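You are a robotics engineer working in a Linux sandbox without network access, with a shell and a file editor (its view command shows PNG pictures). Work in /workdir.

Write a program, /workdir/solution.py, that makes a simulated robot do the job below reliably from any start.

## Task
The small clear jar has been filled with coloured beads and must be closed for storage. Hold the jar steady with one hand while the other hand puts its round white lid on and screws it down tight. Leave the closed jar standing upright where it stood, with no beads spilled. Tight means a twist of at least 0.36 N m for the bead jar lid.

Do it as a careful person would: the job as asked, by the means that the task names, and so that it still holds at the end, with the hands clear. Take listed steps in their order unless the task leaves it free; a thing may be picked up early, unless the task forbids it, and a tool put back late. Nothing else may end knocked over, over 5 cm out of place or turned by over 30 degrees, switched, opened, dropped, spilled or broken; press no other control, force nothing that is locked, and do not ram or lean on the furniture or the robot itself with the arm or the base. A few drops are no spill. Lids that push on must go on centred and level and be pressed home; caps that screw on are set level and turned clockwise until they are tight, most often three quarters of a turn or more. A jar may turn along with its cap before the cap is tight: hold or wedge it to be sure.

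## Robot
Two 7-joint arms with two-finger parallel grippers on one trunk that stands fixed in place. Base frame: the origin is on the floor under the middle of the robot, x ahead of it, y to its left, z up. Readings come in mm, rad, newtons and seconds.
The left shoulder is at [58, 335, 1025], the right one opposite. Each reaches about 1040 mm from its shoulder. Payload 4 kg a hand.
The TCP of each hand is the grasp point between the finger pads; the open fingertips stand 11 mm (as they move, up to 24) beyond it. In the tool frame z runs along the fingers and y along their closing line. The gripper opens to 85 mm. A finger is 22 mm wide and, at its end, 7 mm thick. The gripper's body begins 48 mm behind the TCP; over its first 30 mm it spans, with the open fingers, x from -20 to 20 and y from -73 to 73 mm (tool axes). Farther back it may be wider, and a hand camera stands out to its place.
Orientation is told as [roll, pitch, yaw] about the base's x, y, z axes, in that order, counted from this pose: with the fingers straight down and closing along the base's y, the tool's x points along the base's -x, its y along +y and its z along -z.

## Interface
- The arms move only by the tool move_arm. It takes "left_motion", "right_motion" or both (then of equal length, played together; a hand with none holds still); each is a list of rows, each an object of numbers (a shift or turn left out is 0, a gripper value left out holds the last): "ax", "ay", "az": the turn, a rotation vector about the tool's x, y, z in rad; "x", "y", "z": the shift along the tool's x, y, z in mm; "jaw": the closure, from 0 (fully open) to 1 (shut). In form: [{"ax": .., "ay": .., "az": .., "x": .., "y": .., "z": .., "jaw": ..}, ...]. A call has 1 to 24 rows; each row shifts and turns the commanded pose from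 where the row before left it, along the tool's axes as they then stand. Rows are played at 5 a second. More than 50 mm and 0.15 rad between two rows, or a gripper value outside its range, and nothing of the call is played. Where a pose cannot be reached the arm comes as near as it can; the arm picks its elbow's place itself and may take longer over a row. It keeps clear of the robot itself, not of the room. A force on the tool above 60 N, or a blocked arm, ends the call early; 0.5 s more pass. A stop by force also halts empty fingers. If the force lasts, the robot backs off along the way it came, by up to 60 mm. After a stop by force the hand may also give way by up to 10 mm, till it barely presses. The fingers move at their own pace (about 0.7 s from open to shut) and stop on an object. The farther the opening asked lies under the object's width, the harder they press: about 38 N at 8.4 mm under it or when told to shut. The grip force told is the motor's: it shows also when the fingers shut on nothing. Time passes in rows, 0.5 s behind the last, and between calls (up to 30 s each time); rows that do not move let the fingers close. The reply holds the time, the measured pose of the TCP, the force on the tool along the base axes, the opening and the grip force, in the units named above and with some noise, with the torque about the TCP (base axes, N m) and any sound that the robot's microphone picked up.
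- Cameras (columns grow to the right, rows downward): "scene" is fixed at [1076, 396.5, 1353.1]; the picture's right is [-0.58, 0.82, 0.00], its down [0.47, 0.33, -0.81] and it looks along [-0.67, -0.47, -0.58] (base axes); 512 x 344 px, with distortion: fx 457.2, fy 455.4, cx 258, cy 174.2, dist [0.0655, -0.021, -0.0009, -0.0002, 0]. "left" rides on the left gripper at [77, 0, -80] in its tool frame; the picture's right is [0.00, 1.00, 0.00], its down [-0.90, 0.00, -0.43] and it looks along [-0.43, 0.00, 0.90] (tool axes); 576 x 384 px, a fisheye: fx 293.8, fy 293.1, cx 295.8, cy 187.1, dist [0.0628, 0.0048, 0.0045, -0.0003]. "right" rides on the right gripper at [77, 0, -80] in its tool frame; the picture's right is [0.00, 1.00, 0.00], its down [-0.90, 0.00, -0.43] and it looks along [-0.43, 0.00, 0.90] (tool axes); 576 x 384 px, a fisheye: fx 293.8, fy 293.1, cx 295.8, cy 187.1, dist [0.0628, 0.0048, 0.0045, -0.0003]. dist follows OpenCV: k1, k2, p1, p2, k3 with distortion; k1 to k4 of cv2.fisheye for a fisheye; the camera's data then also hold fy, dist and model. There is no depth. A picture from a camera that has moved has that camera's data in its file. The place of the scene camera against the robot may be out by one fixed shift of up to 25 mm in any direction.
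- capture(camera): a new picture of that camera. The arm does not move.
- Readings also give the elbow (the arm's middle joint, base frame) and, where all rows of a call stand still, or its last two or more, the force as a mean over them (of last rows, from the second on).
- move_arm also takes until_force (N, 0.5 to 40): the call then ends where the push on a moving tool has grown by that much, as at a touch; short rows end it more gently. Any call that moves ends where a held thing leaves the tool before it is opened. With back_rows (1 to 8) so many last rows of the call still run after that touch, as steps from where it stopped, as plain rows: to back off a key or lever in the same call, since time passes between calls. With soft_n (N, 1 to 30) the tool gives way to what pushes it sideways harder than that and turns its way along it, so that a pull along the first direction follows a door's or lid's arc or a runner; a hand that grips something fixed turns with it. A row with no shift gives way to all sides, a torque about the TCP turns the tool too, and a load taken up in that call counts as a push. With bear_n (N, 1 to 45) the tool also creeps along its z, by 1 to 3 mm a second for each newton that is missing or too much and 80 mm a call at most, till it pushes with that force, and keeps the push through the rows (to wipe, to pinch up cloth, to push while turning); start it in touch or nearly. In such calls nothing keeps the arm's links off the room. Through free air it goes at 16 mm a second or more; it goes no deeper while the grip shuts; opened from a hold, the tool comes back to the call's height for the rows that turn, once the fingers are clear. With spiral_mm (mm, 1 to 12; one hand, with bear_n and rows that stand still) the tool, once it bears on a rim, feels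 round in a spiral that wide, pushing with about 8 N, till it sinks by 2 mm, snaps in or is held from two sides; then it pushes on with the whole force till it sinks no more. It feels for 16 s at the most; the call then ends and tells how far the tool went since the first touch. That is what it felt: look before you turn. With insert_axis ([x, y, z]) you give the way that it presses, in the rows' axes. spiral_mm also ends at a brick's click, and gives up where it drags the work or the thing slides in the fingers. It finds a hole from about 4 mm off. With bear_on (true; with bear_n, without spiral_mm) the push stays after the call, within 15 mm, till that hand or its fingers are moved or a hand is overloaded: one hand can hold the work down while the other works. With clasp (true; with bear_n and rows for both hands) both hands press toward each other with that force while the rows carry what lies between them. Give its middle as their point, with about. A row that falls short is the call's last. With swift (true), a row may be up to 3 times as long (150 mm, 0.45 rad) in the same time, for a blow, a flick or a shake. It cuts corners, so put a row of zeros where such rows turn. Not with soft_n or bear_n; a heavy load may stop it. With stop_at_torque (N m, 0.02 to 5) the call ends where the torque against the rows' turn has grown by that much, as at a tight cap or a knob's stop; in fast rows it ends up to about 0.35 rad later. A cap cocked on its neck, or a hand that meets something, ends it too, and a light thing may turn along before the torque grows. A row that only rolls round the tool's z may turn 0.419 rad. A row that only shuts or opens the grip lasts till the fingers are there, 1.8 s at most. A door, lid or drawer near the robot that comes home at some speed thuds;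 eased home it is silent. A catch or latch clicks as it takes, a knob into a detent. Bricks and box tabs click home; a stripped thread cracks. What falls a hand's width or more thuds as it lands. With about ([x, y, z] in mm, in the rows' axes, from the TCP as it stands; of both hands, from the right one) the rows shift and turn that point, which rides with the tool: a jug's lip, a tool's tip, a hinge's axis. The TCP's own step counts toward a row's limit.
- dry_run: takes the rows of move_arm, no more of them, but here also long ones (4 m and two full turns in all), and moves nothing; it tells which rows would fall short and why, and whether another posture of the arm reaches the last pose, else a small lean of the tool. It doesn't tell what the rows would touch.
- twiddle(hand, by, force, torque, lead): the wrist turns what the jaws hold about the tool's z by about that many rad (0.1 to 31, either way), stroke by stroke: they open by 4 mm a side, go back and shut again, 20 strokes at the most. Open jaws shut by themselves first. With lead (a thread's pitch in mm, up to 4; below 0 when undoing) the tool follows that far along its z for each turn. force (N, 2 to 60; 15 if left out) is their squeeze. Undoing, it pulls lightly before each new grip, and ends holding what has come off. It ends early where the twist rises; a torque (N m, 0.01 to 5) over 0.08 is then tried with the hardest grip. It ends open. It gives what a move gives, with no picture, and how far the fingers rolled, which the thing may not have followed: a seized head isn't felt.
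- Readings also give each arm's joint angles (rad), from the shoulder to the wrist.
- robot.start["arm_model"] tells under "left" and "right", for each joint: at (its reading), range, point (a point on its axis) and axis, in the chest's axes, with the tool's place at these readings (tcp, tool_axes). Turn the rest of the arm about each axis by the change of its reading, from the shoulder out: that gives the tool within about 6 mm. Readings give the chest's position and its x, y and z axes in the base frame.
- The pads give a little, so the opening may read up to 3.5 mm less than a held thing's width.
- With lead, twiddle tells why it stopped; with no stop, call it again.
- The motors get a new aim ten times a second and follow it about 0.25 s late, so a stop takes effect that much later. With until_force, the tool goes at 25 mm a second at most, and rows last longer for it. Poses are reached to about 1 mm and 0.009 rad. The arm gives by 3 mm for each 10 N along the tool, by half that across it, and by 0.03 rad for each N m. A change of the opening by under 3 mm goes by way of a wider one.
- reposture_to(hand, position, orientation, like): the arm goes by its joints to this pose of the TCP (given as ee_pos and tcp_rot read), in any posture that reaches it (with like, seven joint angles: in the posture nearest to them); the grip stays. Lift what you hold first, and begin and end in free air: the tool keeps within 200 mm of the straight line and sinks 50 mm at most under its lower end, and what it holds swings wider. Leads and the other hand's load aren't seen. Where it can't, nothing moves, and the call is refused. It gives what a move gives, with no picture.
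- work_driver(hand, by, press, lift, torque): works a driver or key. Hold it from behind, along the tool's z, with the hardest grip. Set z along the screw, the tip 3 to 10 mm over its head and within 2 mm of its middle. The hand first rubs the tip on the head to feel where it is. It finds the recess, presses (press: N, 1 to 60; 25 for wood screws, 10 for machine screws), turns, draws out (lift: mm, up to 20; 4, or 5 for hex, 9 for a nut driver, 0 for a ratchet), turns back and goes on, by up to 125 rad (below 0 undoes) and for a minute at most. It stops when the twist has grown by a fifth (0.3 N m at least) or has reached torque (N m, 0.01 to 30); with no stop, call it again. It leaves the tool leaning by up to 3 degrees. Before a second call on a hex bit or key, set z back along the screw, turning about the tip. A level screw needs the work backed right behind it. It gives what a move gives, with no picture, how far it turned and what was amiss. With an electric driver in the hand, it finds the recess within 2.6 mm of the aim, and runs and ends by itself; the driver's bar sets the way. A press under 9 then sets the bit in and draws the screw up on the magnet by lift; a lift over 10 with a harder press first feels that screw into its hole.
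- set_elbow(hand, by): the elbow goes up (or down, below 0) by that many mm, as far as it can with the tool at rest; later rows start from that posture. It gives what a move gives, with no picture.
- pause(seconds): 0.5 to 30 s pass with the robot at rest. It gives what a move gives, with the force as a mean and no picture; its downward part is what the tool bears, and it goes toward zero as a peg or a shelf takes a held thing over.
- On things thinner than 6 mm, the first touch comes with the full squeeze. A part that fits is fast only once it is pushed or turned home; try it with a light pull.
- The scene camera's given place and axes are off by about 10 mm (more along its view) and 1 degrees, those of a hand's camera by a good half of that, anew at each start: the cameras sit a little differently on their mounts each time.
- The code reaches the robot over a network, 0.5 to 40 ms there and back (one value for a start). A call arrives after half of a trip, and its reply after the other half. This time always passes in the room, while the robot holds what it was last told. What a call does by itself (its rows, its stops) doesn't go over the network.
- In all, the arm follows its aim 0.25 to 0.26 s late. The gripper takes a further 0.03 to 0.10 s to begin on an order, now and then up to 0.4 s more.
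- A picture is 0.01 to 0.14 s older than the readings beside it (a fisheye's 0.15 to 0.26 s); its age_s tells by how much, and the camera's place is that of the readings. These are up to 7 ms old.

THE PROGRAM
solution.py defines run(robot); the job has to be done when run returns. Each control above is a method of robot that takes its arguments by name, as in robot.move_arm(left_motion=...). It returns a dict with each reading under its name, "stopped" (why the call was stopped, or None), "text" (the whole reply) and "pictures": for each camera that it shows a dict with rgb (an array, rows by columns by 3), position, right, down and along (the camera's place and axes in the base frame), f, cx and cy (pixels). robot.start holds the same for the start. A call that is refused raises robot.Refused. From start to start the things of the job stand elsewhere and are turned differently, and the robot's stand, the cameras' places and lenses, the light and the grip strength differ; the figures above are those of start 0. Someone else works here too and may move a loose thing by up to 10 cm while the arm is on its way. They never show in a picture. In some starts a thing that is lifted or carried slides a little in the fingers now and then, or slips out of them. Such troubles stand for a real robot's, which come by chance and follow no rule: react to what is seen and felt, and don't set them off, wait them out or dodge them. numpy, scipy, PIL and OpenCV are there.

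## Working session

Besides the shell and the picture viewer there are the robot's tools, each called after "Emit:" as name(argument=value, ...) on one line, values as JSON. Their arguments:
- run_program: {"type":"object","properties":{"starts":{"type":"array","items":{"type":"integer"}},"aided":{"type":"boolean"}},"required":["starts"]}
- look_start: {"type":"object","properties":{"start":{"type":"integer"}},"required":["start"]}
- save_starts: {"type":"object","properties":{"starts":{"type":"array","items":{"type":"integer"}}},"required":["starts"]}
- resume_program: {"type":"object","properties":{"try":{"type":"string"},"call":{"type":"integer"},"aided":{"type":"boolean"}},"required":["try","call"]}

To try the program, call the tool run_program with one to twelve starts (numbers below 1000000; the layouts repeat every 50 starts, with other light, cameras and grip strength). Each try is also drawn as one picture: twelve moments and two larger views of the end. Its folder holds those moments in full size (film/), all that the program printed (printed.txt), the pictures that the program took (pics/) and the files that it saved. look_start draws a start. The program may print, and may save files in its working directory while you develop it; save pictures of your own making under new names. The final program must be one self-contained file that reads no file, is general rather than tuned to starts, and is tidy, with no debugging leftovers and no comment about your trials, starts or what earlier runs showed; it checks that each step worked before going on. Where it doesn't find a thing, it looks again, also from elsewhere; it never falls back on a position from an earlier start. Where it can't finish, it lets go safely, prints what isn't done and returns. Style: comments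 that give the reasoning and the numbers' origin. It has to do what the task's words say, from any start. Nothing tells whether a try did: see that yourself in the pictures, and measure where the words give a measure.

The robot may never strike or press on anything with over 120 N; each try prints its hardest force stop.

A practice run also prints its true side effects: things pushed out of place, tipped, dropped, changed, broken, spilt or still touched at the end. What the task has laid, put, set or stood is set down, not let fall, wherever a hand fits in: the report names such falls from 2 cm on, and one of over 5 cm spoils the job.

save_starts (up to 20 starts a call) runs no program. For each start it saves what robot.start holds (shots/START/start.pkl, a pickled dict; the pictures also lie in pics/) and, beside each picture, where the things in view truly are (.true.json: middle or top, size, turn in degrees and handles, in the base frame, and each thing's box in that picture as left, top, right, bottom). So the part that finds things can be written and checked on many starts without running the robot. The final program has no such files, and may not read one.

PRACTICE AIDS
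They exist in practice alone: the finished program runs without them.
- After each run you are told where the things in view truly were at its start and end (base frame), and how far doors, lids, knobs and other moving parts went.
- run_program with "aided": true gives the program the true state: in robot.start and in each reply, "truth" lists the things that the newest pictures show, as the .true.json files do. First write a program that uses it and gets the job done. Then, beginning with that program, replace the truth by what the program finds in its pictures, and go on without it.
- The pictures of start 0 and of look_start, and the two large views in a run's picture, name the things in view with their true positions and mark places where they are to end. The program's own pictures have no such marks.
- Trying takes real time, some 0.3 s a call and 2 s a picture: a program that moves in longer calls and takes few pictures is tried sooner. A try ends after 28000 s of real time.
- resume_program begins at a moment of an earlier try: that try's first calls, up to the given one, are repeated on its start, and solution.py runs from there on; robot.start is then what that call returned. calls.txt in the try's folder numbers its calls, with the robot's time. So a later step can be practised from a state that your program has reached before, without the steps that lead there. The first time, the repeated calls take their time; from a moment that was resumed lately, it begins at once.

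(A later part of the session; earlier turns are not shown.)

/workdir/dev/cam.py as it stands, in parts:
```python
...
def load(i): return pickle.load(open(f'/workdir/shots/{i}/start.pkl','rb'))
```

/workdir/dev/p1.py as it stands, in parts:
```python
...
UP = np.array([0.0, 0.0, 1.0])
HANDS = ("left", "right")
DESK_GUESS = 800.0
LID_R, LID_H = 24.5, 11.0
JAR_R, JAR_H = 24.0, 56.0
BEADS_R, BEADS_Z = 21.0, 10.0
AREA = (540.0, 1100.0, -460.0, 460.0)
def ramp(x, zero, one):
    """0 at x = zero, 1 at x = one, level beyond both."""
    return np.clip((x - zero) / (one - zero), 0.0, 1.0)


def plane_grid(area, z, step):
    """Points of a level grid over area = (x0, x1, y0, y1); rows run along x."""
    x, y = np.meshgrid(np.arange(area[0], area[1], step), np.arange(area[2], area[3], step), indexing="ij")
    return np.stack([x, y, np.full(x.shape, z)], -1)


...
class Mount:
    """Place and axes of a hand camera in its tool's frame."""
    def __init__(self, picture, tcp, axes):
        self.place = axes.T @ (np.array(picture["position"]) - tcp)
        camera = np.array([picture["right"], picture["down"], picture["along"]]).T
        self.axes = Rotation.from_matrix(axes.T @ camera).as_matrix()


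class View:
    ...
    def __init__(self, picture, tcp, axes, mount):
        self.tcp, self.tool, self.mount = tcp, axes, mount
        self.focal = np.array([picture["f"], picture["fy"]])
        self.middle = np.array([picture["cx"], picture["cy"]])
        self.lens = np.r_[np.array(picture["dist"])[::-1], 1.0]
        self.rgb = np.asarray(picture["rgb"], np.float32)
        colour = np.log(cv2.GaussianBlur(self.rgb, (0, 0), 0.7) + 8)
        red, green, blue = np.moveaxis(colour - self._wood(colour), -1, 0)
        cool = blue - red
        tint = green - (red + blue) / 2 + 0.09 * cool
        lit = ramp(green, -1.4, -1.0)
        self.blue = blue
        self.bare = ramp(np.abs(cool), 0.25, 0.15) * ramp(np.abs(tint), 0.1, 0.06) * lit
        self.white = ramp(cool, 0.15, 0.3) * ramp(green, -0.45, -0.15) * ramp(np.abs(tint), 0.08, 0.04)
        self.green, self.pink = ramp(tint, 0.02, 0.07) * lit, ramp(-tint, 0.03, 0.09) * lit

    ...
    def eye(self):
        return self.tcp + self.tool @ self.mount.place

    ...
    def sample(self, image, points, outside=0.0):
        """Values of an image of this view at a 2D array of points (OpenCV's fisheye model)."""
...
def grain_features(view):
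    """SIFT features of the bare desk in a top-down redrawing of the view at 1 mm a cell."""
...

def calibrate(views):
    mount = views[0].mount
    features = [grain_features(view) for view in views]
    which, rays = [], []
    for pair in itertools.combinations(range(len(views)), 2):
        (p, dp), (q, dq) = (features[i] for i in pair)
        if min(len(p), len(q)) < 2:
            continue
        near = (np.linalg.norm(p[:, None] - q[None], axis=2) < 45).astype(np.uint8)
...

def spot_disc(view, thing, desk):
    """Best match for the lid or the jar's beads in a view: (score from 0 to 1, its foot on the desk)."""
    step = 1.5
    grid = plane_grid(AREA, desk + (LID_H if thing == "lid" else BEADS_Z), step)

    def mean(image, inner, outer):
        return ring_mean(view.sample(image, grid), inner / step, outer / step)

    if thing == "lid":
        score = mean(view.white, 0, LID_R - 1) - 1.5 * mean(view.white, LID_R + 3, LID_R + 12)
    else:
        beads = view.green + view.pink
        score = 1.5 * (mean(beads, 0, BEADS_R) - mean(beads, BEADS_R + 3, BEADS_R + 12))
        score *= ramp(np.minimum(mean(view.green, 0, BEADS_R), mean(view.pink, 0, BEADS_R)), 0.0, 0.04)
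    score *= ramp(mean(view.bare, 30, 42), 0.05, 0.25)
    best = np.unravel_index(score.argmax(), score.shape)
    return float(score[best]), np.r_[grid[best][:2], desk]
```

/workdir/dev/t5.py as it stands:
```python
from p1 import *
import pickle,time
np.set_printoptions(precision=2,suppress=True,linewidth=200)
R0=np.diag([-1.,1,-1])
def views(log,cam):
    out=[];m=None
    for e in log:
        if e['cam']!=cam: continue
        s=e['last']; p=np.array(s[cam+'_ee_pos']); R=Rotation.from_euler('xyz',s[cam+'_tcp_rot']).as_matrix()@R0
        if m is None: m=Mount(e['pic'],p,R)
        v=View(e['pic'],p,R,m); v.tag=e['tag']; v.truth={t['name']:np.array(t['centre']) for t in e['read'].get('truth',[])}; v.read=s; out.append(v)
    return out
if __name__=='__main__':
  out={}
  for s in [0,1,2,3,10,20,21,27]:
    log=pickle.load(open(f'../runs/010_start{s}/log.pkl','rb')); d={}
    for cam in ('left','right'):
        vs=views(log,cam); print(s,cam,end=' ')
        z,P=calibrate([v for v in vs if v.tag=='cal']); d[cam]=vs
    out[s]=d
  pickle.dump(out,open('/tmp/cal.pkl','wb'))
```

View /tmp/a.png

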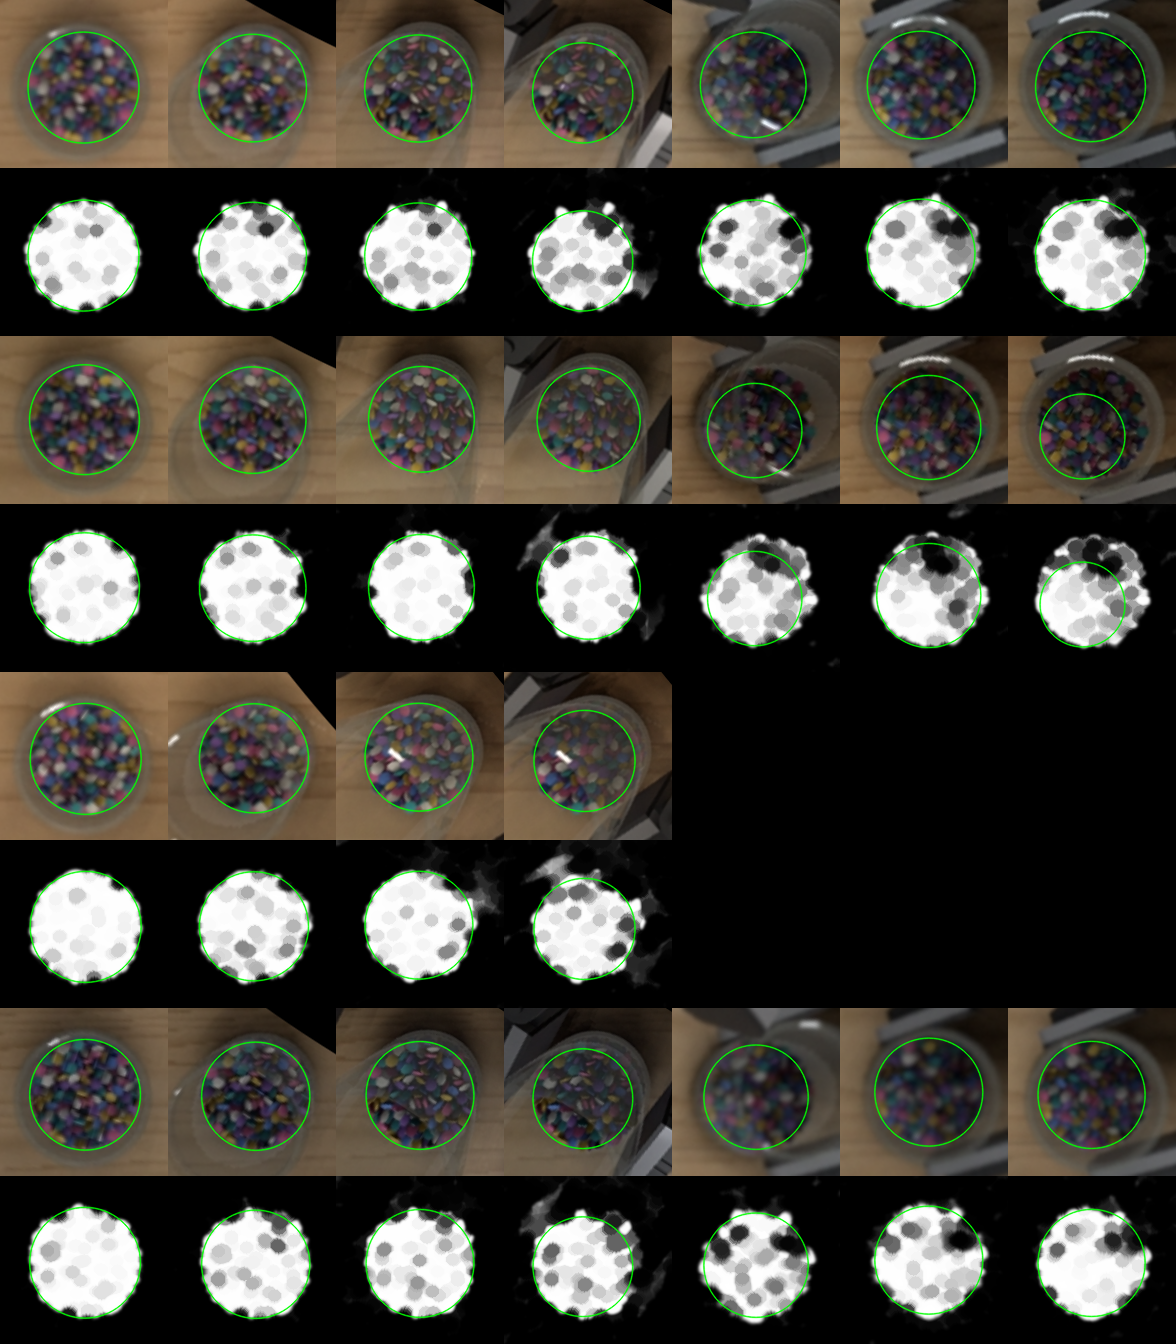

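```bash
cd /workdir/dev; cat >> p1.py <<'E'


def fit_beads(view, foot):
    """Refine the jar's foot from the outline of its beads."""
    grid = plane_grid((foot[0] - 36, foot[0] + 36, foot[1] - 36, foot[1] + 36), foot[2] + BEADS_Z, 0.4)
    beads = cv2.GaussianBlur(view.sample(view.green + view.pink, grid), (0, 0), 1.0)
    beads = cv2.morphologyEx(beads, cv2.MORPH_CLOSE, cv2.getStructuringElement(cv2.MORPH_ELLIPSE, (13, 13)))

    def misfit(x):
        radius = np.linalg.norm(grid[..., :2] - x[:2], axis=2)
        return (ramp(radius, x[2] + 1.5, x[2] - 1.5) - beads).ravel()

    return np.r_[least_squares(misfit, [foot[0], foot[1], BEADS_R]).x[:2], foot[2]]


def fit_lid(views, top, normal=UP, free=False, R=LID_R,dbg=None):
    angles = np.linspace(0, 2 * np.pi, 72, endpoint=False)
    for reach in (7.0, 4.0, 2.0, 1.2):
        across = np.cross(normal, [1.0, 0.0, 0.0])
        across /= np.linalg.norm(across)
        plane = np.array([np.cross(across, normal), across])
        spokes = np.c_[np.cos(angles), np.sin(angles)] @ plane
        radii = R + np.arange(-reach, reach + 0.01, 0.1)
        eyes, edges = [], []
        for view in views:
            profile = view.sample(view.blue, top + spokes[:, None] * radii[:, None], np.nan)
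            drop = np.nan_to_num(-np.gradient(cv2.GaussianBlur(profile, (9, 1), 2.0), axis=1))
            edges.append(top + spokes * radii[drop.argmax(1), None])
            eyes.append(np.tile(view.eye, (len(angles), 1)))
        eyes, rays = np.vstack(eyes), np.vstack(edges) - np.vstack(eyes)

        def pose(x):
            x = np.r_[x, np.zeros(5 - len(x))]
            tipped = normal + x[3:] @ plane / R
            return top + x[:3], tipped / np.linalg.norm(tipped)

        def misfit(x):
            centre, axis = pose(x)
            hit = eyes + rays * ((centre - eyes) @ axis / (rays @ axis))[:, None]
            return np.linalg.norm(hit - centre, axis=1) - R

        x = least_squares(misfit, np.zeros(5 if free else 2), loss="cauchy", f_scale=reach / 6).x
        share = (np.abs(misfit(x)) < 0.6).reshape(len(views), -1).mean(1)
        if dbg is not None: dbg[:]=[np.array(edges),misfit(x).reshape(len(views),-1)]
        top, normal = pose(x)
    return top, normal, share
E
cat > t8.py <<'E'
from t5 import *
D=pickle.load(open('/tmp/cal.pkl','rb'))
for s in D:
    T=[v.truth['bead jar lid'] for c in D[s] for v in D[s][c] if 'bead jar lid' in v.truth][0]
    for k in (0,1,2,5):
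        v=D[s]['right'][k]; sc,p=spot_disc(v,'lid',800.); d=[]
        top,n,sh=fit_lid([v],p+UP*11,dbg=d); print(s,k,'tan %.2f'%(np.linalg.norm((T-v.eye)[:2])/(v.eye[2]-811)),(top-T)[:2],sh,'dR %.2f'%np.median(d[1]),end=' | ')
    print()
log=pickle.load(open('../runs/004_start0/log.pkl','rb'))
V={c:views(log,c) for c in HANDS}
for c in V:
    for v in V[c]: v.mount=D[0][c][0].mount; print(c,v.tag,v.tcp,v.truth.get('bead jar lid'),v.truth.get('bead jar'))
def draw(v,E,r):
    ray=(E-v.eye)@v.axes; rad=np.hypot(ray[:,0],ray[:,1]); a=np.arctan2(rad,ray[:,2]); px=ray[:,:2]*(a*np.polyval(v.lens,a*a)/rad)[:,None]*v.focal+v.middle
    im=cv2.resize(v.rgb.astype(np.uint8)[...,::-1],None,fx=2,fy=2)
    for p,e in zip(px,r): cv2.circle(im,tuple((p*2+.5).round().astype(int)),2,(0,255,0) if abs(e)<.6 else (0,0,255),-1)
    return im[200:,300:900]
ims=[]
for v in V['right'][:4]:
    t=v.truth['bead jar lid']+UP*5.5; d=[]
    top,n,sh=fit_lid([v],t+[2,-2,0],dbg=d); print(top-t,sh,np.median(d[1]))
for a,b in ((V['right'][-2],V['left'][-2]),(V['right'][-1],V['left'][-1])):
    t=a.truth['bead jar lid']+UP*5.5; d=[]
    for vs in ([b],[a,b]):
      for off in ([2,-2,1],[-3,1,-2]):
        top,n,sh=fit_lid(vs,t+off,free=True,dbg=d); print(len(vs),top-t,np.degrees(n[:2]),sh,np.median(d[1],axis=1))
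    ims+=[draw(a,d[0][0],d[1][0]),draw(b,d[0][1],d[1][1])]
cv2.imwrite('/tmp/a.png',np.vstack([np.hstack(ims[:2]),np.hstack(ims[2:])]))
E
time python3 t8.py
```

```text
0 0 tan 0.55 [-0.61  0.57] [0.83] dR 0.29 | 0 1 tan 0.36 [-0.48 -0.5 ] [0.82] dR 0.31 | 0 2 tan 0.45 [-0.44 -0.58] [0.86] dR 0.20 | 0 5 tan 0.41 [-0.65 -0.31] [0.93] dR 0.20 | 
1 0 tan 0.85 [0.11 0.49] [0.88] dR 0.03 | 1 1 tan 0.71 [-0.12  0.17] [0.97] dR -0.01 | 1 2 tan 0.57 [-0.62  0.35] [0.99] dR -0.05 | 1 5 tan 0.76 [-0.11 -0.11] [0.9] dR -0.10 | 
2 0 tan 0.93 [-0.92 -1.39] [0.85] dR -0.05 | 2 1 tan 0.81 [-0.09 -1.52] [0.94] dR -0.07 | 2 2 tan 0.77 [-0.8  -1.33] [0.96] dR -0.15 | 2 5 tan 0.86 [-0.75 -1.2 ] [0.92] dR -0.08 | 
3 0 tan 0.57 [-0.4   0.09] [0.82] dR 0.36 | 3 1 tan 0.38 [-0.38 -0.57] [0.85] dR 0.31 | 3 2 tan 0.47 [-0.39 -0.2 ] [0.94] dR 0.16 | 3 5 tan 0.44 [-0.63  0.05] [0.92] dR 0.27 | 
10 0 tan 0.77 [0.13 0.46] [0.86] dR 0.26 | 10 1 tan 0.57 [0.3  0.53] [1.] dR 0.10 | 10 2 tan 0.40 [1.37 1.19] [0.93] dR 0.28 | 10 5 tan 0.64 [0.64 0.74] [0.92] dR 0.08 | 
20 0 tan 0.57 [0.08 1.24] [0.6] dR 0.30 | 20 1 tan 0.39 [0.11 0.29] [0.61] dR 0.43 | 20 2 tan 0.48 [-1.17  1.06] [0.62] dR 0.31 | 20 5 tan 0.43 [-0.04  0.59] [0.61] dR 0.49 | 
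21 0 tan 0.85 [0.54 0.74] [0.79] dR 0.21 | 21 1 tan 0.68 [0.02 0.28] [0.76] dR 0.31 | 21 2 tan 0.60 [ 1.54 -0.18] [0.61] dR 0.44 | 21 5 tan 0.74 [0.49 0.35] [0.85] dR 0.32 | 
27 0 tan 0.58 [-0.05 -0.43] [0.56] dR 0.59 | 27 1 tan 0.40 [ 1.04 -0.38] [0.6] dR 0.57 | 27 2 tan 0.41 [ 0.83 -0.38] [0.65] dR 0.45 | 27 5 tan 0.46 [ 0.73 -0.38] [0.69] dR 0.32 | 
left  [729.9 184.7 824.9] [770. -90. 805.] [733. 176. 828.]
left  [729.9 184.6 824.9] [733. 177. 867.] [733. 175. 828.]
left  [730.2 184.7 824.8] [734. 176. 857.] [734. 176. 828.]
right  [763.3 -97.4 831.8] [770. -90. 805.] [733. 176. 828.]
right  [762.5 -97.8 824.1] [770. -90. 805.] [733. 176. 828.]
right  [762.3 -97.9 825.2] [770. -90. 807.] [733. 176. 828.]
right  [762.1 -97.  905.1] [770. -89. 887.] [733. 175. 828.]
right  [730.8 165.9 885.5] [733. 177. 867.] [733. 175. 828.]
right  [731.7 164.9 875.4] [734. 176. 857.] [734. 176. 828.]
[-0.71  1.89  0.  ] [0.79] 0.14630174434063115
[0.08 0.41 0.  ] [0.67] 0.2782551521961061
[-0.11  0.22  0.  ] [0.81] 0.1393897910973685
[-0.22  0.22  0.  ] [0.93] -0.15260404103647218
1 [-0.62 -0.65  0.91] [1.1  0.59] [0.79] [-0.02]
1 [-6.86  7.13  6.81] [-4.97 -2.45] [0.67] [-0.01]
2 [-0.65 -0.11  1.39] [1.59 0.12] [0.78 0.82] [-0.1  -0.13]
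2 [-0.62 -0.1   1.39] [1.66 0.1 ] [0.81 0.83] [-0.06 -0.13]
1 [-0.64 -0.65  0.79] [1.55 0.72] [0.83] [-0.02]
1 [-0.63 -0.59  0.93] [1.98 0.76] [0.78] [-0.03]
2 [-0.78 -0.24  1.36] [2.   0.19] [0.68 0.79] [-0.01 -0.11]
2 [-0.76 -0.22  1.37] [2.11 0.22] [0.68 0.79] [-0.02 -0.07]
real	0m3.492s
user	0m2.876s
sys	0m0.884s
```

View /tmp/a.png

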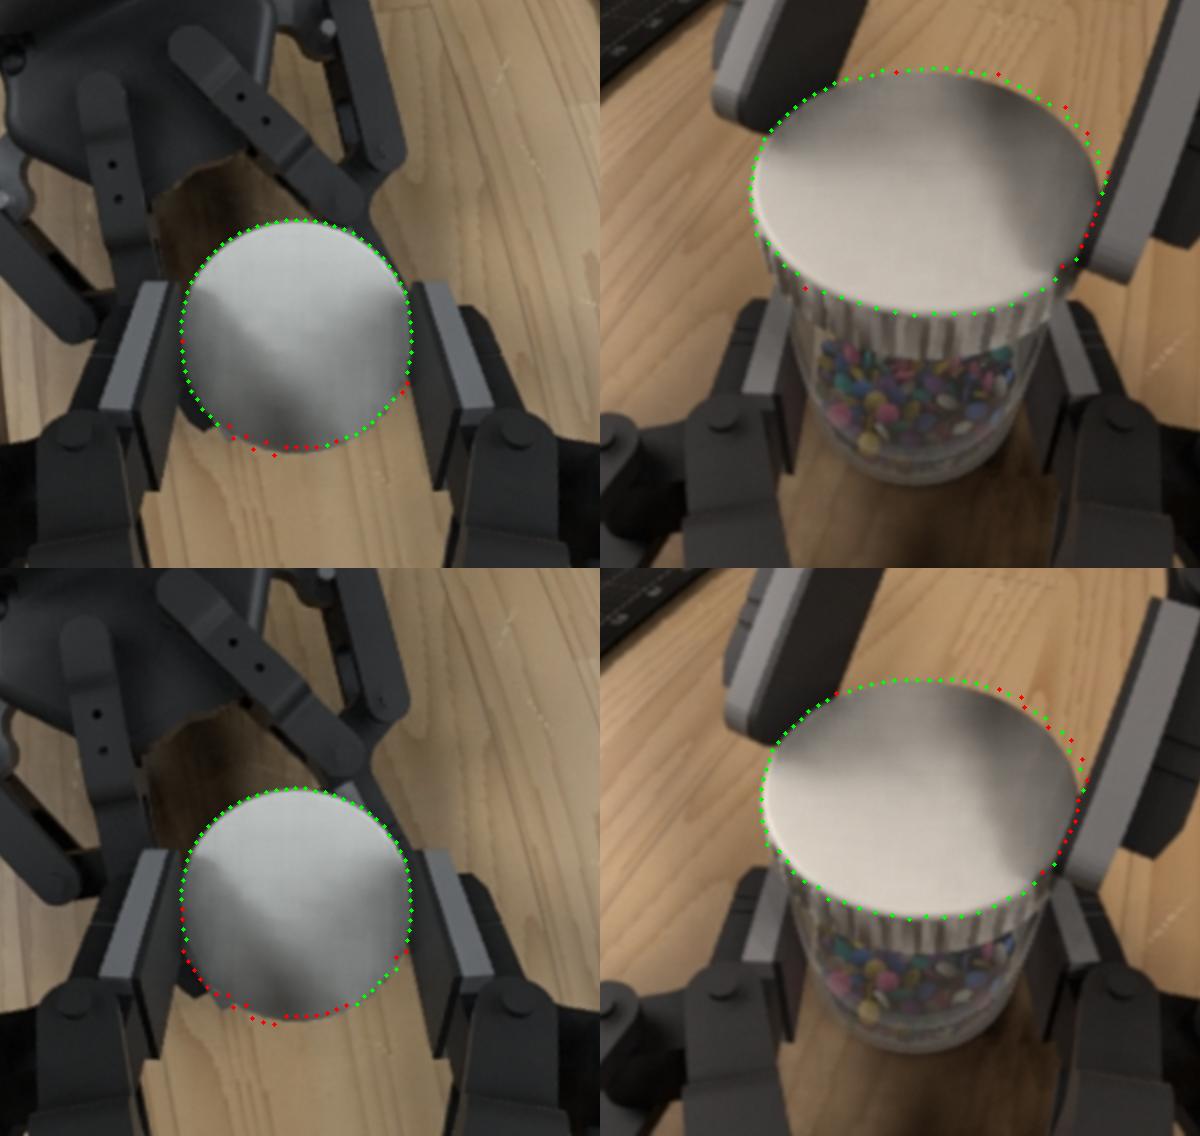

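```bash
cd /workdir/dev; cat > t9.py <<'E'
from t5 import *
for s in [0,1,2,20]:
    log=pickle.load(open(f'../runs/010_start{s}/log.pkl','rb'))
    for cam in HANDS:
        A=[];b=[];Rs=[]
        for e in log:
            if e['cam']!=cam: continue
            r=e['last']; p=np.array(r[cam+'_ee_pos']); R=Rotation.from_euler('xyz',r[cam+'_tcp_rot']).as_matrix()@R0
            A.append(np.c_[R,np.eye(3)]); b.append(np.array(e['pic']['position'])-p); Rs.append(Mount(e['pic'],p,R).axes)
        x=np.linalg.lstsq(np.vstack(A),np.concatenate(b),rcond=None)[0]
        res=np.array(b)-np.array(A)@x
        print(s,cam,x,res.std(0),abs(res).max(),'rot sd mrad',1000*np.array([Rotation.from_matrix(Rs[0].T@r).as_rotvec() for r in Rs]).std(0))
print(log[0]['pic']['position'],log[0]['pic']['right'],log[0]['pic']['age_s'] if 'age_s' in log[0]['pic'] else None, log[0]['last']['left_tcp_rot'],log[0]['last']['left_ee_pos'])
E
python3 t9.py
```

```text
0 left [ 76.95   0.19 -80.19  -0.63   1.12  -0.38] [0.14 0.11 0.1 ] 0.32605137838525167 rot sd mrad [0.84 0.35 0.38]
0 right [ 76.88  -0.02 -80.2    1.55  -0.75   0.43] [0.1  0.16 0.12] 0.2336357067338497 rot sd mrad [0.6  0.5  0.57]
1 left [ 76.76  -0.21 -79.7    0.68   0.41   0.03] [0.19 0.18 0.1 ] 0.4069990580904488 rot sd mrad [0.65 0.62 0.63]
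1 right [ 77.28   0.01 -80.44  -0.62  -1.14  -0.17] [0.11 0.07 0.12] 0.2298244525424309 rot sd mrad [0.7  0.66 0.72]
2 left [ 76.94   0.02 -79.75  -1.38  -0.36  -0.31] [0.16 0.12 0.16] 0.31733688781477554 rot sd mrad [0.58 0.6  0.44]
2 right [ 76.83  -0.14 -80.06   1.41   1.32   0.54] [0.13 0.15 0.16] 0.27860288324177906 rot sd mrad [0.53 0.51 0.82]
20 left [ 77.04   0.06 -79.67   0.57  -0.63  -0.19] [0.16 0.19 0.21] 0.38123360494735503 rot sd mrad [0.79 0.59 0.63]
20 right [ 76.5   -0.09 -79.54  -1.35   0.53   0.87] [0.1  0.18 0.14] 0.3196659828367743 rot sd mrad [0.57 0.35 0.49]
[ 629.3  202.2 1130.4] [-0.26 -0.97 -0.  ] 0.191 [0.0, 0.873, 2.88] [639.9, 200.1, 1020.5]
```

```bash
cd /workdir/dev; python3 - <<'E'
s=open('p1.py').read()
a=s.index('def calibrate'); b=s.index('def spot_disc')
s=s[:a]+'''def match_grain(views):
    """Features that two views share: the views' indices and the rays in each camera's own axes."""
    features = [grain_features(view) for view in views]
    pairs, rays = [], []
    for pair in itertools.combinations(range(len(views)), 2):
        (p, p_looks), (q, q_looks) = (features[i] for i in pair)
        if min(len(p), len(q)) < 2:
            continue
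        near = (np.linalg.norm(p[:, None] - q[None], axis=2) < 45).astype(np.uint8)
        for best in cv2.BFMatcher().knnMatch(p_looks, q_looks, 2, mask=near):
            if len(best) == 2 and best[0].distance < 0.7 * best[1].distance:
                ends = p[best[0].queryIdx], q[best[0].trainIdx]
                pairs.append(pair)
                rays.append([(end - views[i].eye) @ views[i].axes for i, end in zip(pair, ends)])
    return np.array(pairs), np.array(rays)


def calibrate(views, mounts):
    pairs, rays = match_grain(views)
    side = np.array([mounts.index(view.mount) for view in views])
    tcps, tools = np.array([v.tcp for v in views]), np.array([v.tool for v in views])

    def unpack(x):
        places = np.array([m.place for m in mounts]) + x[:6].reshape(2, 3)
        axes = np.array([m.axes for m in mounts]) @ Rotation.from_rotvec(x[6:12].reshape(2, 3) / 100).as_matrix()
        return places, axes, np.array([x[12:15], -x[12:15]]), DESK_GUESS + x[15]

    def hits(x):
        places, axes, offsets, desk = unpack(x)
        eyes = (tcps + offsets[side] + np.einsum("nij,nj->ni", tools, places[side]))[pairs]
        ways = np.einsum("npij,npj->npi", (tools @ axes[side])[pairs], rays)
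        return (eyes + ways * (desk - eyes[..., 2:]) / ways[..., 2:])[..., :2]

    def misfit(x):
        return np.diff(hits(x), axis=1)[:, 0] @ whiten

    x, whiten, keep = np.zeros(16), np.eye(2) / 3, np.ones(len(pairs), bool)
    for _ in range(5):
        x = least_squares(lambda x: np.r_[misfit(x)[keep].ravel(), x / 10], x, loss="cauchy").x
        keep = np.linalg.norm(misfit(x), axis=1) < 3
        whiten = whiten @ np.linalg.cholesky(np.linalg.inv(np.cov(misfit(x)[keep].T)))
    places, axes, offsets, desk = unpack(x)
    print(len(pairs),keep.sum(),(side[pairs[keep,0]]!=side[pairs[keep,1]]).sum(),x.round(2),1/np.diag(whiten))
    for mount, place, turn, offset in zip(mounts, places, axes, offsets):
        mount.place, mount.axes, mount.offset = place, turn, offset
    return desk, hits(x*np.r_[np.zeros(12),np.ones(4)])[keep].mean(1)


'''+s[b:]
s=s.replace("        self.axes = Rotation.from_matrix(axes.T @ camera).as_matrix()\n","        self.axes = Rotation.from_matrix(axes.T @ camera).as_matrix()\n        self.offset = np.zeros(3)\n")
s=s.replace("return self.tcp + self.tool @ self.mount.place","return self.tcp + self.mount.offset + self.tool @ self.mount.place")
s=s.replace("        self.blue = blue\n","        self.shade = np.dstack([np.exp(blue), 2 * cool])\n")
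s=s.replace('''            profile = view.sample(view.blue, top + spokes[:, None] * radii[:, None], np.nan)
            drop = np.nan_to_num(-np.gradient(cv2.GaussianBlur(profile, (9, 1), 2.0), axis=1))
''','''            profile = view.sample(view.shade, top + spokes[:, None] * radii[:, None], np.nan)
            drop = np.nan_to_num(-np.gradient(cv2.GaussianBlur(profile, (9, 1), 2.0), axis=1)).max(2)
''')
s=s.replace('grid = plane_grid(AREA, desk + (LID_H if','grid = plane_grid(AREA, desk + (LID_H / 2 if').replace('BEADS_R, BEADS_Z = 21.0','BEADS_R, BEADS_Z = 22.0')
open('p1.py','w').write(s)
s=open('t5.py').read()
s=s[:s.index("    for cam in ('left','right'):\n        vs")]+'''    d={c:views(log,c) for c in HANDS}; print(s,end=' '); t=time.time()
    z,P=calibrate([v for c in d for v in d[c] if v.tag=='cal'],[d[c][0].mount for c in HANDS]); d['z']=z
    out[s]=d
  print(time.time()-t)
  pickle.dump(out,open('/tmp/cal.pkl','wb'))
'''
open('t5.py','w').write(s)
E
python3 t5.py; cat > t10.py <<'E'
from t5 import *
D=pickle.load(open('/tmp/cal.pkl','rb'))
for s in D:
    z=D[s].pop('z')
    T=[v.truth['bead jar lid'] for c in D[s] for v in D[s][c] if 'bead jar lid' in v.truth][0]
    print(s,'lid',end=' ')
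    for c,k in (('right',0),('right',1),('right',2),('right',5),('left',1),('left',5)):
        v=D[s][c][k]; sc,p=spot_disc(v,'lid',z); d=[]
        top,n,sh=fit_lid([v],p+UP*11,dbg=d); print((top-T)[:2],sh,end=' | ')
    print(); print('   jar',end=' ')
    for v in D[s]['left'][6:9]+D[s]['right'][7:8]:
        t=v.truth['bead jar']; print((fit_beads(v,np.r_[t[:2],z])-t)[:2],end=' | ')
    print()
E
python3 t10.py; sed -i 's/^for s in D:/for s in []:/' t8.py; python3 t8.py | tail -12
```

```text
0 11773 9391 3695 [ 7.1  -3.5  -0.28  1.36 -2.32  1.31  0.26 -0.88 -1.04  0.51 -0.08 -0.13 -0.89  0.03  0.09  0.3 ] [0.35 1.42]
1 14158 11195 3921 [-9.55  4.06  1.92 -5.39 -5.33  8.   -0.98  0.96 -0.54 -0.64 -0.41 -0.79  0.16 -1.64  0.76  0.54] [0.48 1.21]
2 13811 10829 3614 [ 2.27  0.06  2.37 -2.15  6.1  -0.63 -0.47 -0.13  0.32 -0.06 -0.55  0.72  0.44 -0.95 -0.03  0.48] [0.35 1.46]
3 10815 8361 3124 [-2.52 -0.34 -2.51 -1.4   1.08  0.59 -0.24  0.22  0.23 -0.11 -0.01  0.11 -0.1   0.2  -0.32  0.46] [0.23 0.88]
10 16211 12950 4445 [ 7.19 -1.24  2.29  0.83  2.86  8.71 -0.31  0.02  0.2   0.55 -0.29  0.03  1.39  1.39  0.08 -0.75] [0.41 1.33]
20 10616 8543 3034 [-0.08  0.34 -2.68 -1.06  4.13  1.67 -0.29  0.01  0.08  0.07 -0.82  0.17 -0.49  0.14  0.6   1.19] [0.43 1.18]
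21 14276 11475 3184 [-0.47 -2.43  7.22 -6.8   3.25  6.58 -0.6   0.19  0.11  0.18  0.84 -0.6   0.05 -1.2   0.22 -0.15] [0.54 1.14]
27 8794 6821 2060 [  5.9   -2.54  -2.92  -3.66  -6.88 -10.6   -0.36   0.54   0.34  -0.41  -0.3    0.7    0.37  -0.74  -0.35   0.43] [0.28 1.07]
4.543956279754639
0 lid [0.17 0.6 ] [0.89] | [ 0.13 -1.02] [0.99] | [ 0.48 -0.85] [0.97] | [ 0.03 -0.61] [1.] | [0.31 1.17] [0.89] | [ 0.15 -0.35] [0.86] | 
   jar [ 0.33 -0.73] | [ 0.43 -0.29] | [ 1.02 -1.22] | [ 0.54 -2.01] | 
1 lid [-0.65  1.89] [0.74] | [-1.38  1.16] [0.68] | [-1.12  1.72] [0.67] | [-1.51  0.73] [0.65] | [-1.27  3.38] [0.89] | [-1.67  2.22] [0.85] | 
   jar [-0.23 -1.9 ] | [-0.06 -1.83] | [ 0.12 -1.63] | [2.2  3.02] | 
2 lid [-1.1  -0.29] [0.71] | [-0.48 -0.44] [0.72] | [-0.73 -1.18] [0.71] | [-0.75  0.24] [0.68] | [-0.5   1.06] [0.79] | [-0.56  0.33] [0.89] | 
   jar [ 1.73 -1.09] | [ 0.99 -1.04] | [ 1.64 -1.66] | [1.18 1.5 ] | 
3 lid [-0.31  0.06] [0.92] | [-0.16 -0.5 ] [0.97] | [ 0.07 -0.46] [0.99] | [-0.21  0.18] [0.96] | [0.11 0.99] [0.85] | [0.1  0.83] [0.92] | 
   jar [ 0.13 -0.23] | [-0.05 -0.44] | [-0.73 -0.19] | [-0.24  0.15] | 
10 lid [-0.48 -1.07] [0.93] | [-0.77 -1.2 ] [1.] | [0.4  0.11] [1.] | [-0.39 -0.67] [0.99] | [-0.84  0.56] [0.61] | [-1.21  1.49] [0.65] | 
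   jar [0.29 1.46] | [-0.04  2.12] | [0.74 1.54] | [ 4.33 -1.7 ] | 
20 lid [-0.23  0.57] [0.93] | [-0.1  -0.41] [1.] | [0.17 0.12] [0.97] | [-0.05  0.14] [0.99] | [-0.24  1.47] [0.85] | [-0.26 -0.  ] [0.89] | 
   jar [0.15 0.11] | [-0.25  0.33] | [-0.45 -0.78] | 
21 lid [-1.    1.64] [0.86] | [-1.29  1.06] [0.97] | [-0.36  1.32] [1.] | [-1.    0.63] [0.93] | [-0.56  2.52] [0.72] | [-1.71  2.46] [0.82] | 
   jar [-0.07 -1.1 ] | [ 0.46 -0.9 ] | [ 0.18 -1.02] | 
27 lid [-0.3  0.5] [0.97] | [-0.15  0.33] [1.] | [0.27 0.01] [1.] | [-0.17 -0.45] [1.] | [0.05 1.69] [0.81] | [0.02 0.96] [0.89] | 
   jar [ 0.7  -0.84] | [1.13 0.45] | [ 0.76 -1.08] | [-0.95  2.15] | 
[-0.52  1.36  0.  ] [0.83] 0.14316498362311947
[ 0.28 -0.17  0.  ] [0.75] 0.2849375347367378
[ 0.19 -0.48  0.  ] [0.85] 0.10862421970916003
[ 0.05 -0.53  0.  ] [0.99] -0.08304983631297347
1 [-0.05 -1.85  0.33] [-0.06  0.3 ] [0.92] [0.]
1 [-0.04 -1.85  0.33] [-0.01  0.27] [0.93] [0.01]
2 [ 0.04 -1.13  1.  ] [ 0.37 -0.59] [0.89 0.89] [-0.11 -0.08]
2 [ 0.05 -1.15  1.  ] [ 0.33 -0.62] [0.9  0.86] [-0.11 -0.08]
1 [-0.16 -1.84 -0.01] [-0.02  0.51] [0.96] [0.]
1 [-0.17 -1.84 -0.  ] [0.03 0.49] [0.94] [0.]
2 [-0.18 -1.17  0.75] [ 0.23 -0.43] [0.82 0.97] [-0.06 -0.1 ]
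2 [-0.2  -1.18  0.77] [ 0.17 -0.42] [0.82 0.97] [-0.06 -0.11]
```

```bash
cd /workdir/dev; cat > t11.py <<'E'
from t5 import *
import os
if not os.path.exists('/tmp/m.pkl'):
    M={}
    for s in [0,1,2,3,10,20,21,27]:
        log=pickle.load(open(f'../runs/010_start{s}/log.pkl','rb')); d={c:views(log,c) for c in HANDS}
        vs=[v for c in d for v in d[c] if v.tag=='cal']; pairs,rays=match_grain(vs)
        M[s]=(pairs,rays,np.array([v.tcp for v in vs]),np.array([v.tool for v in vs]),[d[c][0].mount for c in HANDS])
    pickle.dump(M,open('/tmp/m.pkl','wb'))
M=pickle.load(open('/tmp/m.pkl','rb'))
side=np.repeat([0,1],6)
def cal(s,lens):
    pairs,rays,tcps,tools,mounts=M[s]
    rad=np.hypot(rays[...,0],rays[...,1]); th=np.arctan2(rad,rays[...,2]); uv=rays[...,:2]*(th/rad)[...,None]
    def hits(x):
        places=np.array([m.place for m in mounts])+x[:6].reshape(2,3)
        axes=np.array([m.axes for m in mounts])@Rotation.from_rotvec(x[6:12].reshape(2,3)/100).as_matrix()
        off=np.array([x[12:15],-x[12:15]]); L=x[16:].reshape(2,4)[side[pairs]]*lens/100
        w=uv*(1+L[...,0]+L[...,1]*th**2)[...,None]+L[...,2:]
        t=np.linalg.norm(w,axis=-1); r=np.dstack([w*(np.sin(t)/t)[...,None],np.cos(t)])
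        eyes=(tcps+off[side]+np.einsum('nij,nj->ni',tools,places[side]))[pairs]
        ways=np.einsum('npij,npj->npi',(tools@axes[side])[pairs],r)
        return (eyes+ways*(800+x[15]-eyes[...,2:])/ways[...,2:])[...,:2]
    x,W,keep=np.zeros(24),np.eye(2)/3,np.ones(len(pairs),bool)
    mis=lambda x:np.diff(hits(x),axis=1)[:,0]@W
    for _ in range(5):
        x=least_squares(lambda x:np.r_[mis(x)[keep].ravel(),x/10],x,loss='cauchy').x
        keep=np.linalg.norm(mis(x),axis=1)<3
        W=W@np.linalg.cholesky(np.linalg.inv(np.cov(mis(x)[keep].T)))
    print(s,keep.sum(),x[:6],x[12:16],x[16:],1/np.diag(W))
    return x,hits(x),keep
if __name__=='__main__':
  for s in M:
    for lens in (0,1): cal(s,lens)
E
time python3 t11.py
```

```text
0 9391 [ 7.1  -3.5  -0.28  1.36 -2.32  1.31] [-0.89  0.03  0.09  0.3 ] [0. 0. 0. 0. 0. 0. 0. 0.] [0.35 1.42]
0 9346 [ 6.   -3.3  -0.81  0.86 -2.75  1.11] [-0.8  -0.53 -0.02  0.64] [-0.14  0.09 -0.45 -0.8  -0.23  0.39 -0.4  -0.53] [0.32 1.43]
1 11195 [-9.55  4.06  1.92 -5.39 -5.33  8.  ] [ 0.16 -1.64  0.76  0.54] [0. 0. 0. 0. 0. 0. 0. 0.] [0.48 1.21]
1 11141 [-9.76  4.6  -1.58 -5.5  -5.91  5.35] [ 0.08 -2.74  0.72  1.33] [-1.3   0.46 -1.53 -0.68 -1.34  0.81  1.07  0.25] [0.38 1.22]
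2 10829 [ 2.27  0.06  2.37 -2.15  6.1  -0.63] [ 0.44 -0.95 -0.03  0.48] [0. 0. 0. 0. 0. 0. 0. 0.] [0.35 1.46]
2 10802 [ 1.64  0.44 -0.38 -3.41  5.33 -3.46] [ 0.51 -2.44  0.    1.45] [-1.22  0.79  0.14 -0.46 -1.17  0.65  0.21 -1.07] [0.29 1.51]
3 8361 [-2.52 -0.34 -2.51 -1.4   1.08  0.59] [-0.1   0.2  -0.32  0.46] [0. 0. 0. 0. 0. 0. 0. 0.] [0.23 0.88]
3 8349 [-2.56 -0.48 -3.24 -1.36  1.21 -0.16] [-0.14 -0.01 -0.29  0.56] [-0.24  0.04  0.45 -0.27 -0.26  0.01 -0.02 -0.05] [0.22 0.88]
10 12951 [ 7.19 -1.24  2.29  0.83  2.86  8.71] [ 1.39  1.39  0.08 -0.75] [0. 0. 0. 0. 0. 0. 0. 0.] [0.41 1.33]
10 12888 [ 6.24 -1.18  3.56 -0.89  2.95 11.61] [ 1.38  1.45  0.01 -0.78] [ 0.63 -0.26  0.48 -0.47  1.18 -0.52 -0.53 -0.85] [0.34 1.33]
20 8543 [-0.08  0.34 -2.68 -1.06  4.13  1.67] [-0.49  0.14  0.6   1.19] [0. 0. 0. 0. 0. 0. 0. 0.] [0.43 1.18]
20 8485 [-1.36  0.9  -5.21 -2.05  3.17 -1.62] [-0.47 -1.64  0.63  2.33] [-0.99  0.33 -0.52 -1.63 -1.52  1.01  0.98 -1.25] [0.36 1.15]
21 11475 [-0.47 -2.43  7.22 -6.81  3.25  6.58] [ 0.05 -1.2   0.22 -0.15] [0. 0. 0. 0. 0. 0. 0. 0.] [0.54 1.14]
21 11237 [ 0.42 -2.58  4.74 -6.56  3.54  7.05] [ 0.03 -1.44  0.25 -0.13] [-1.04  0.53 -1.05  0.63  0.11  0.03 -1.52  0.48] [0.45 1.14]
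27 6821 [  5.9   -2.54  -2.92  -3.66  -6.88 -10.6 ] [ 0.37 -0.74 -0.35  0.43] [0. 0. 0. 0. 0. 0. 0. 0.] [0.28 1.07]
27 6785 [  5.89  -2.57  -2.43  -4.15  -6.8  -11.54] [ 0.32 -0.93 -0.25  0.53] [ 0.15 -0.13  0.31  0.14 -0.38  0.37 -0.24 -0.59] [0.26 1.03]
real	1m38.903s
user	2m38.917s
sys	0m1.308s
```

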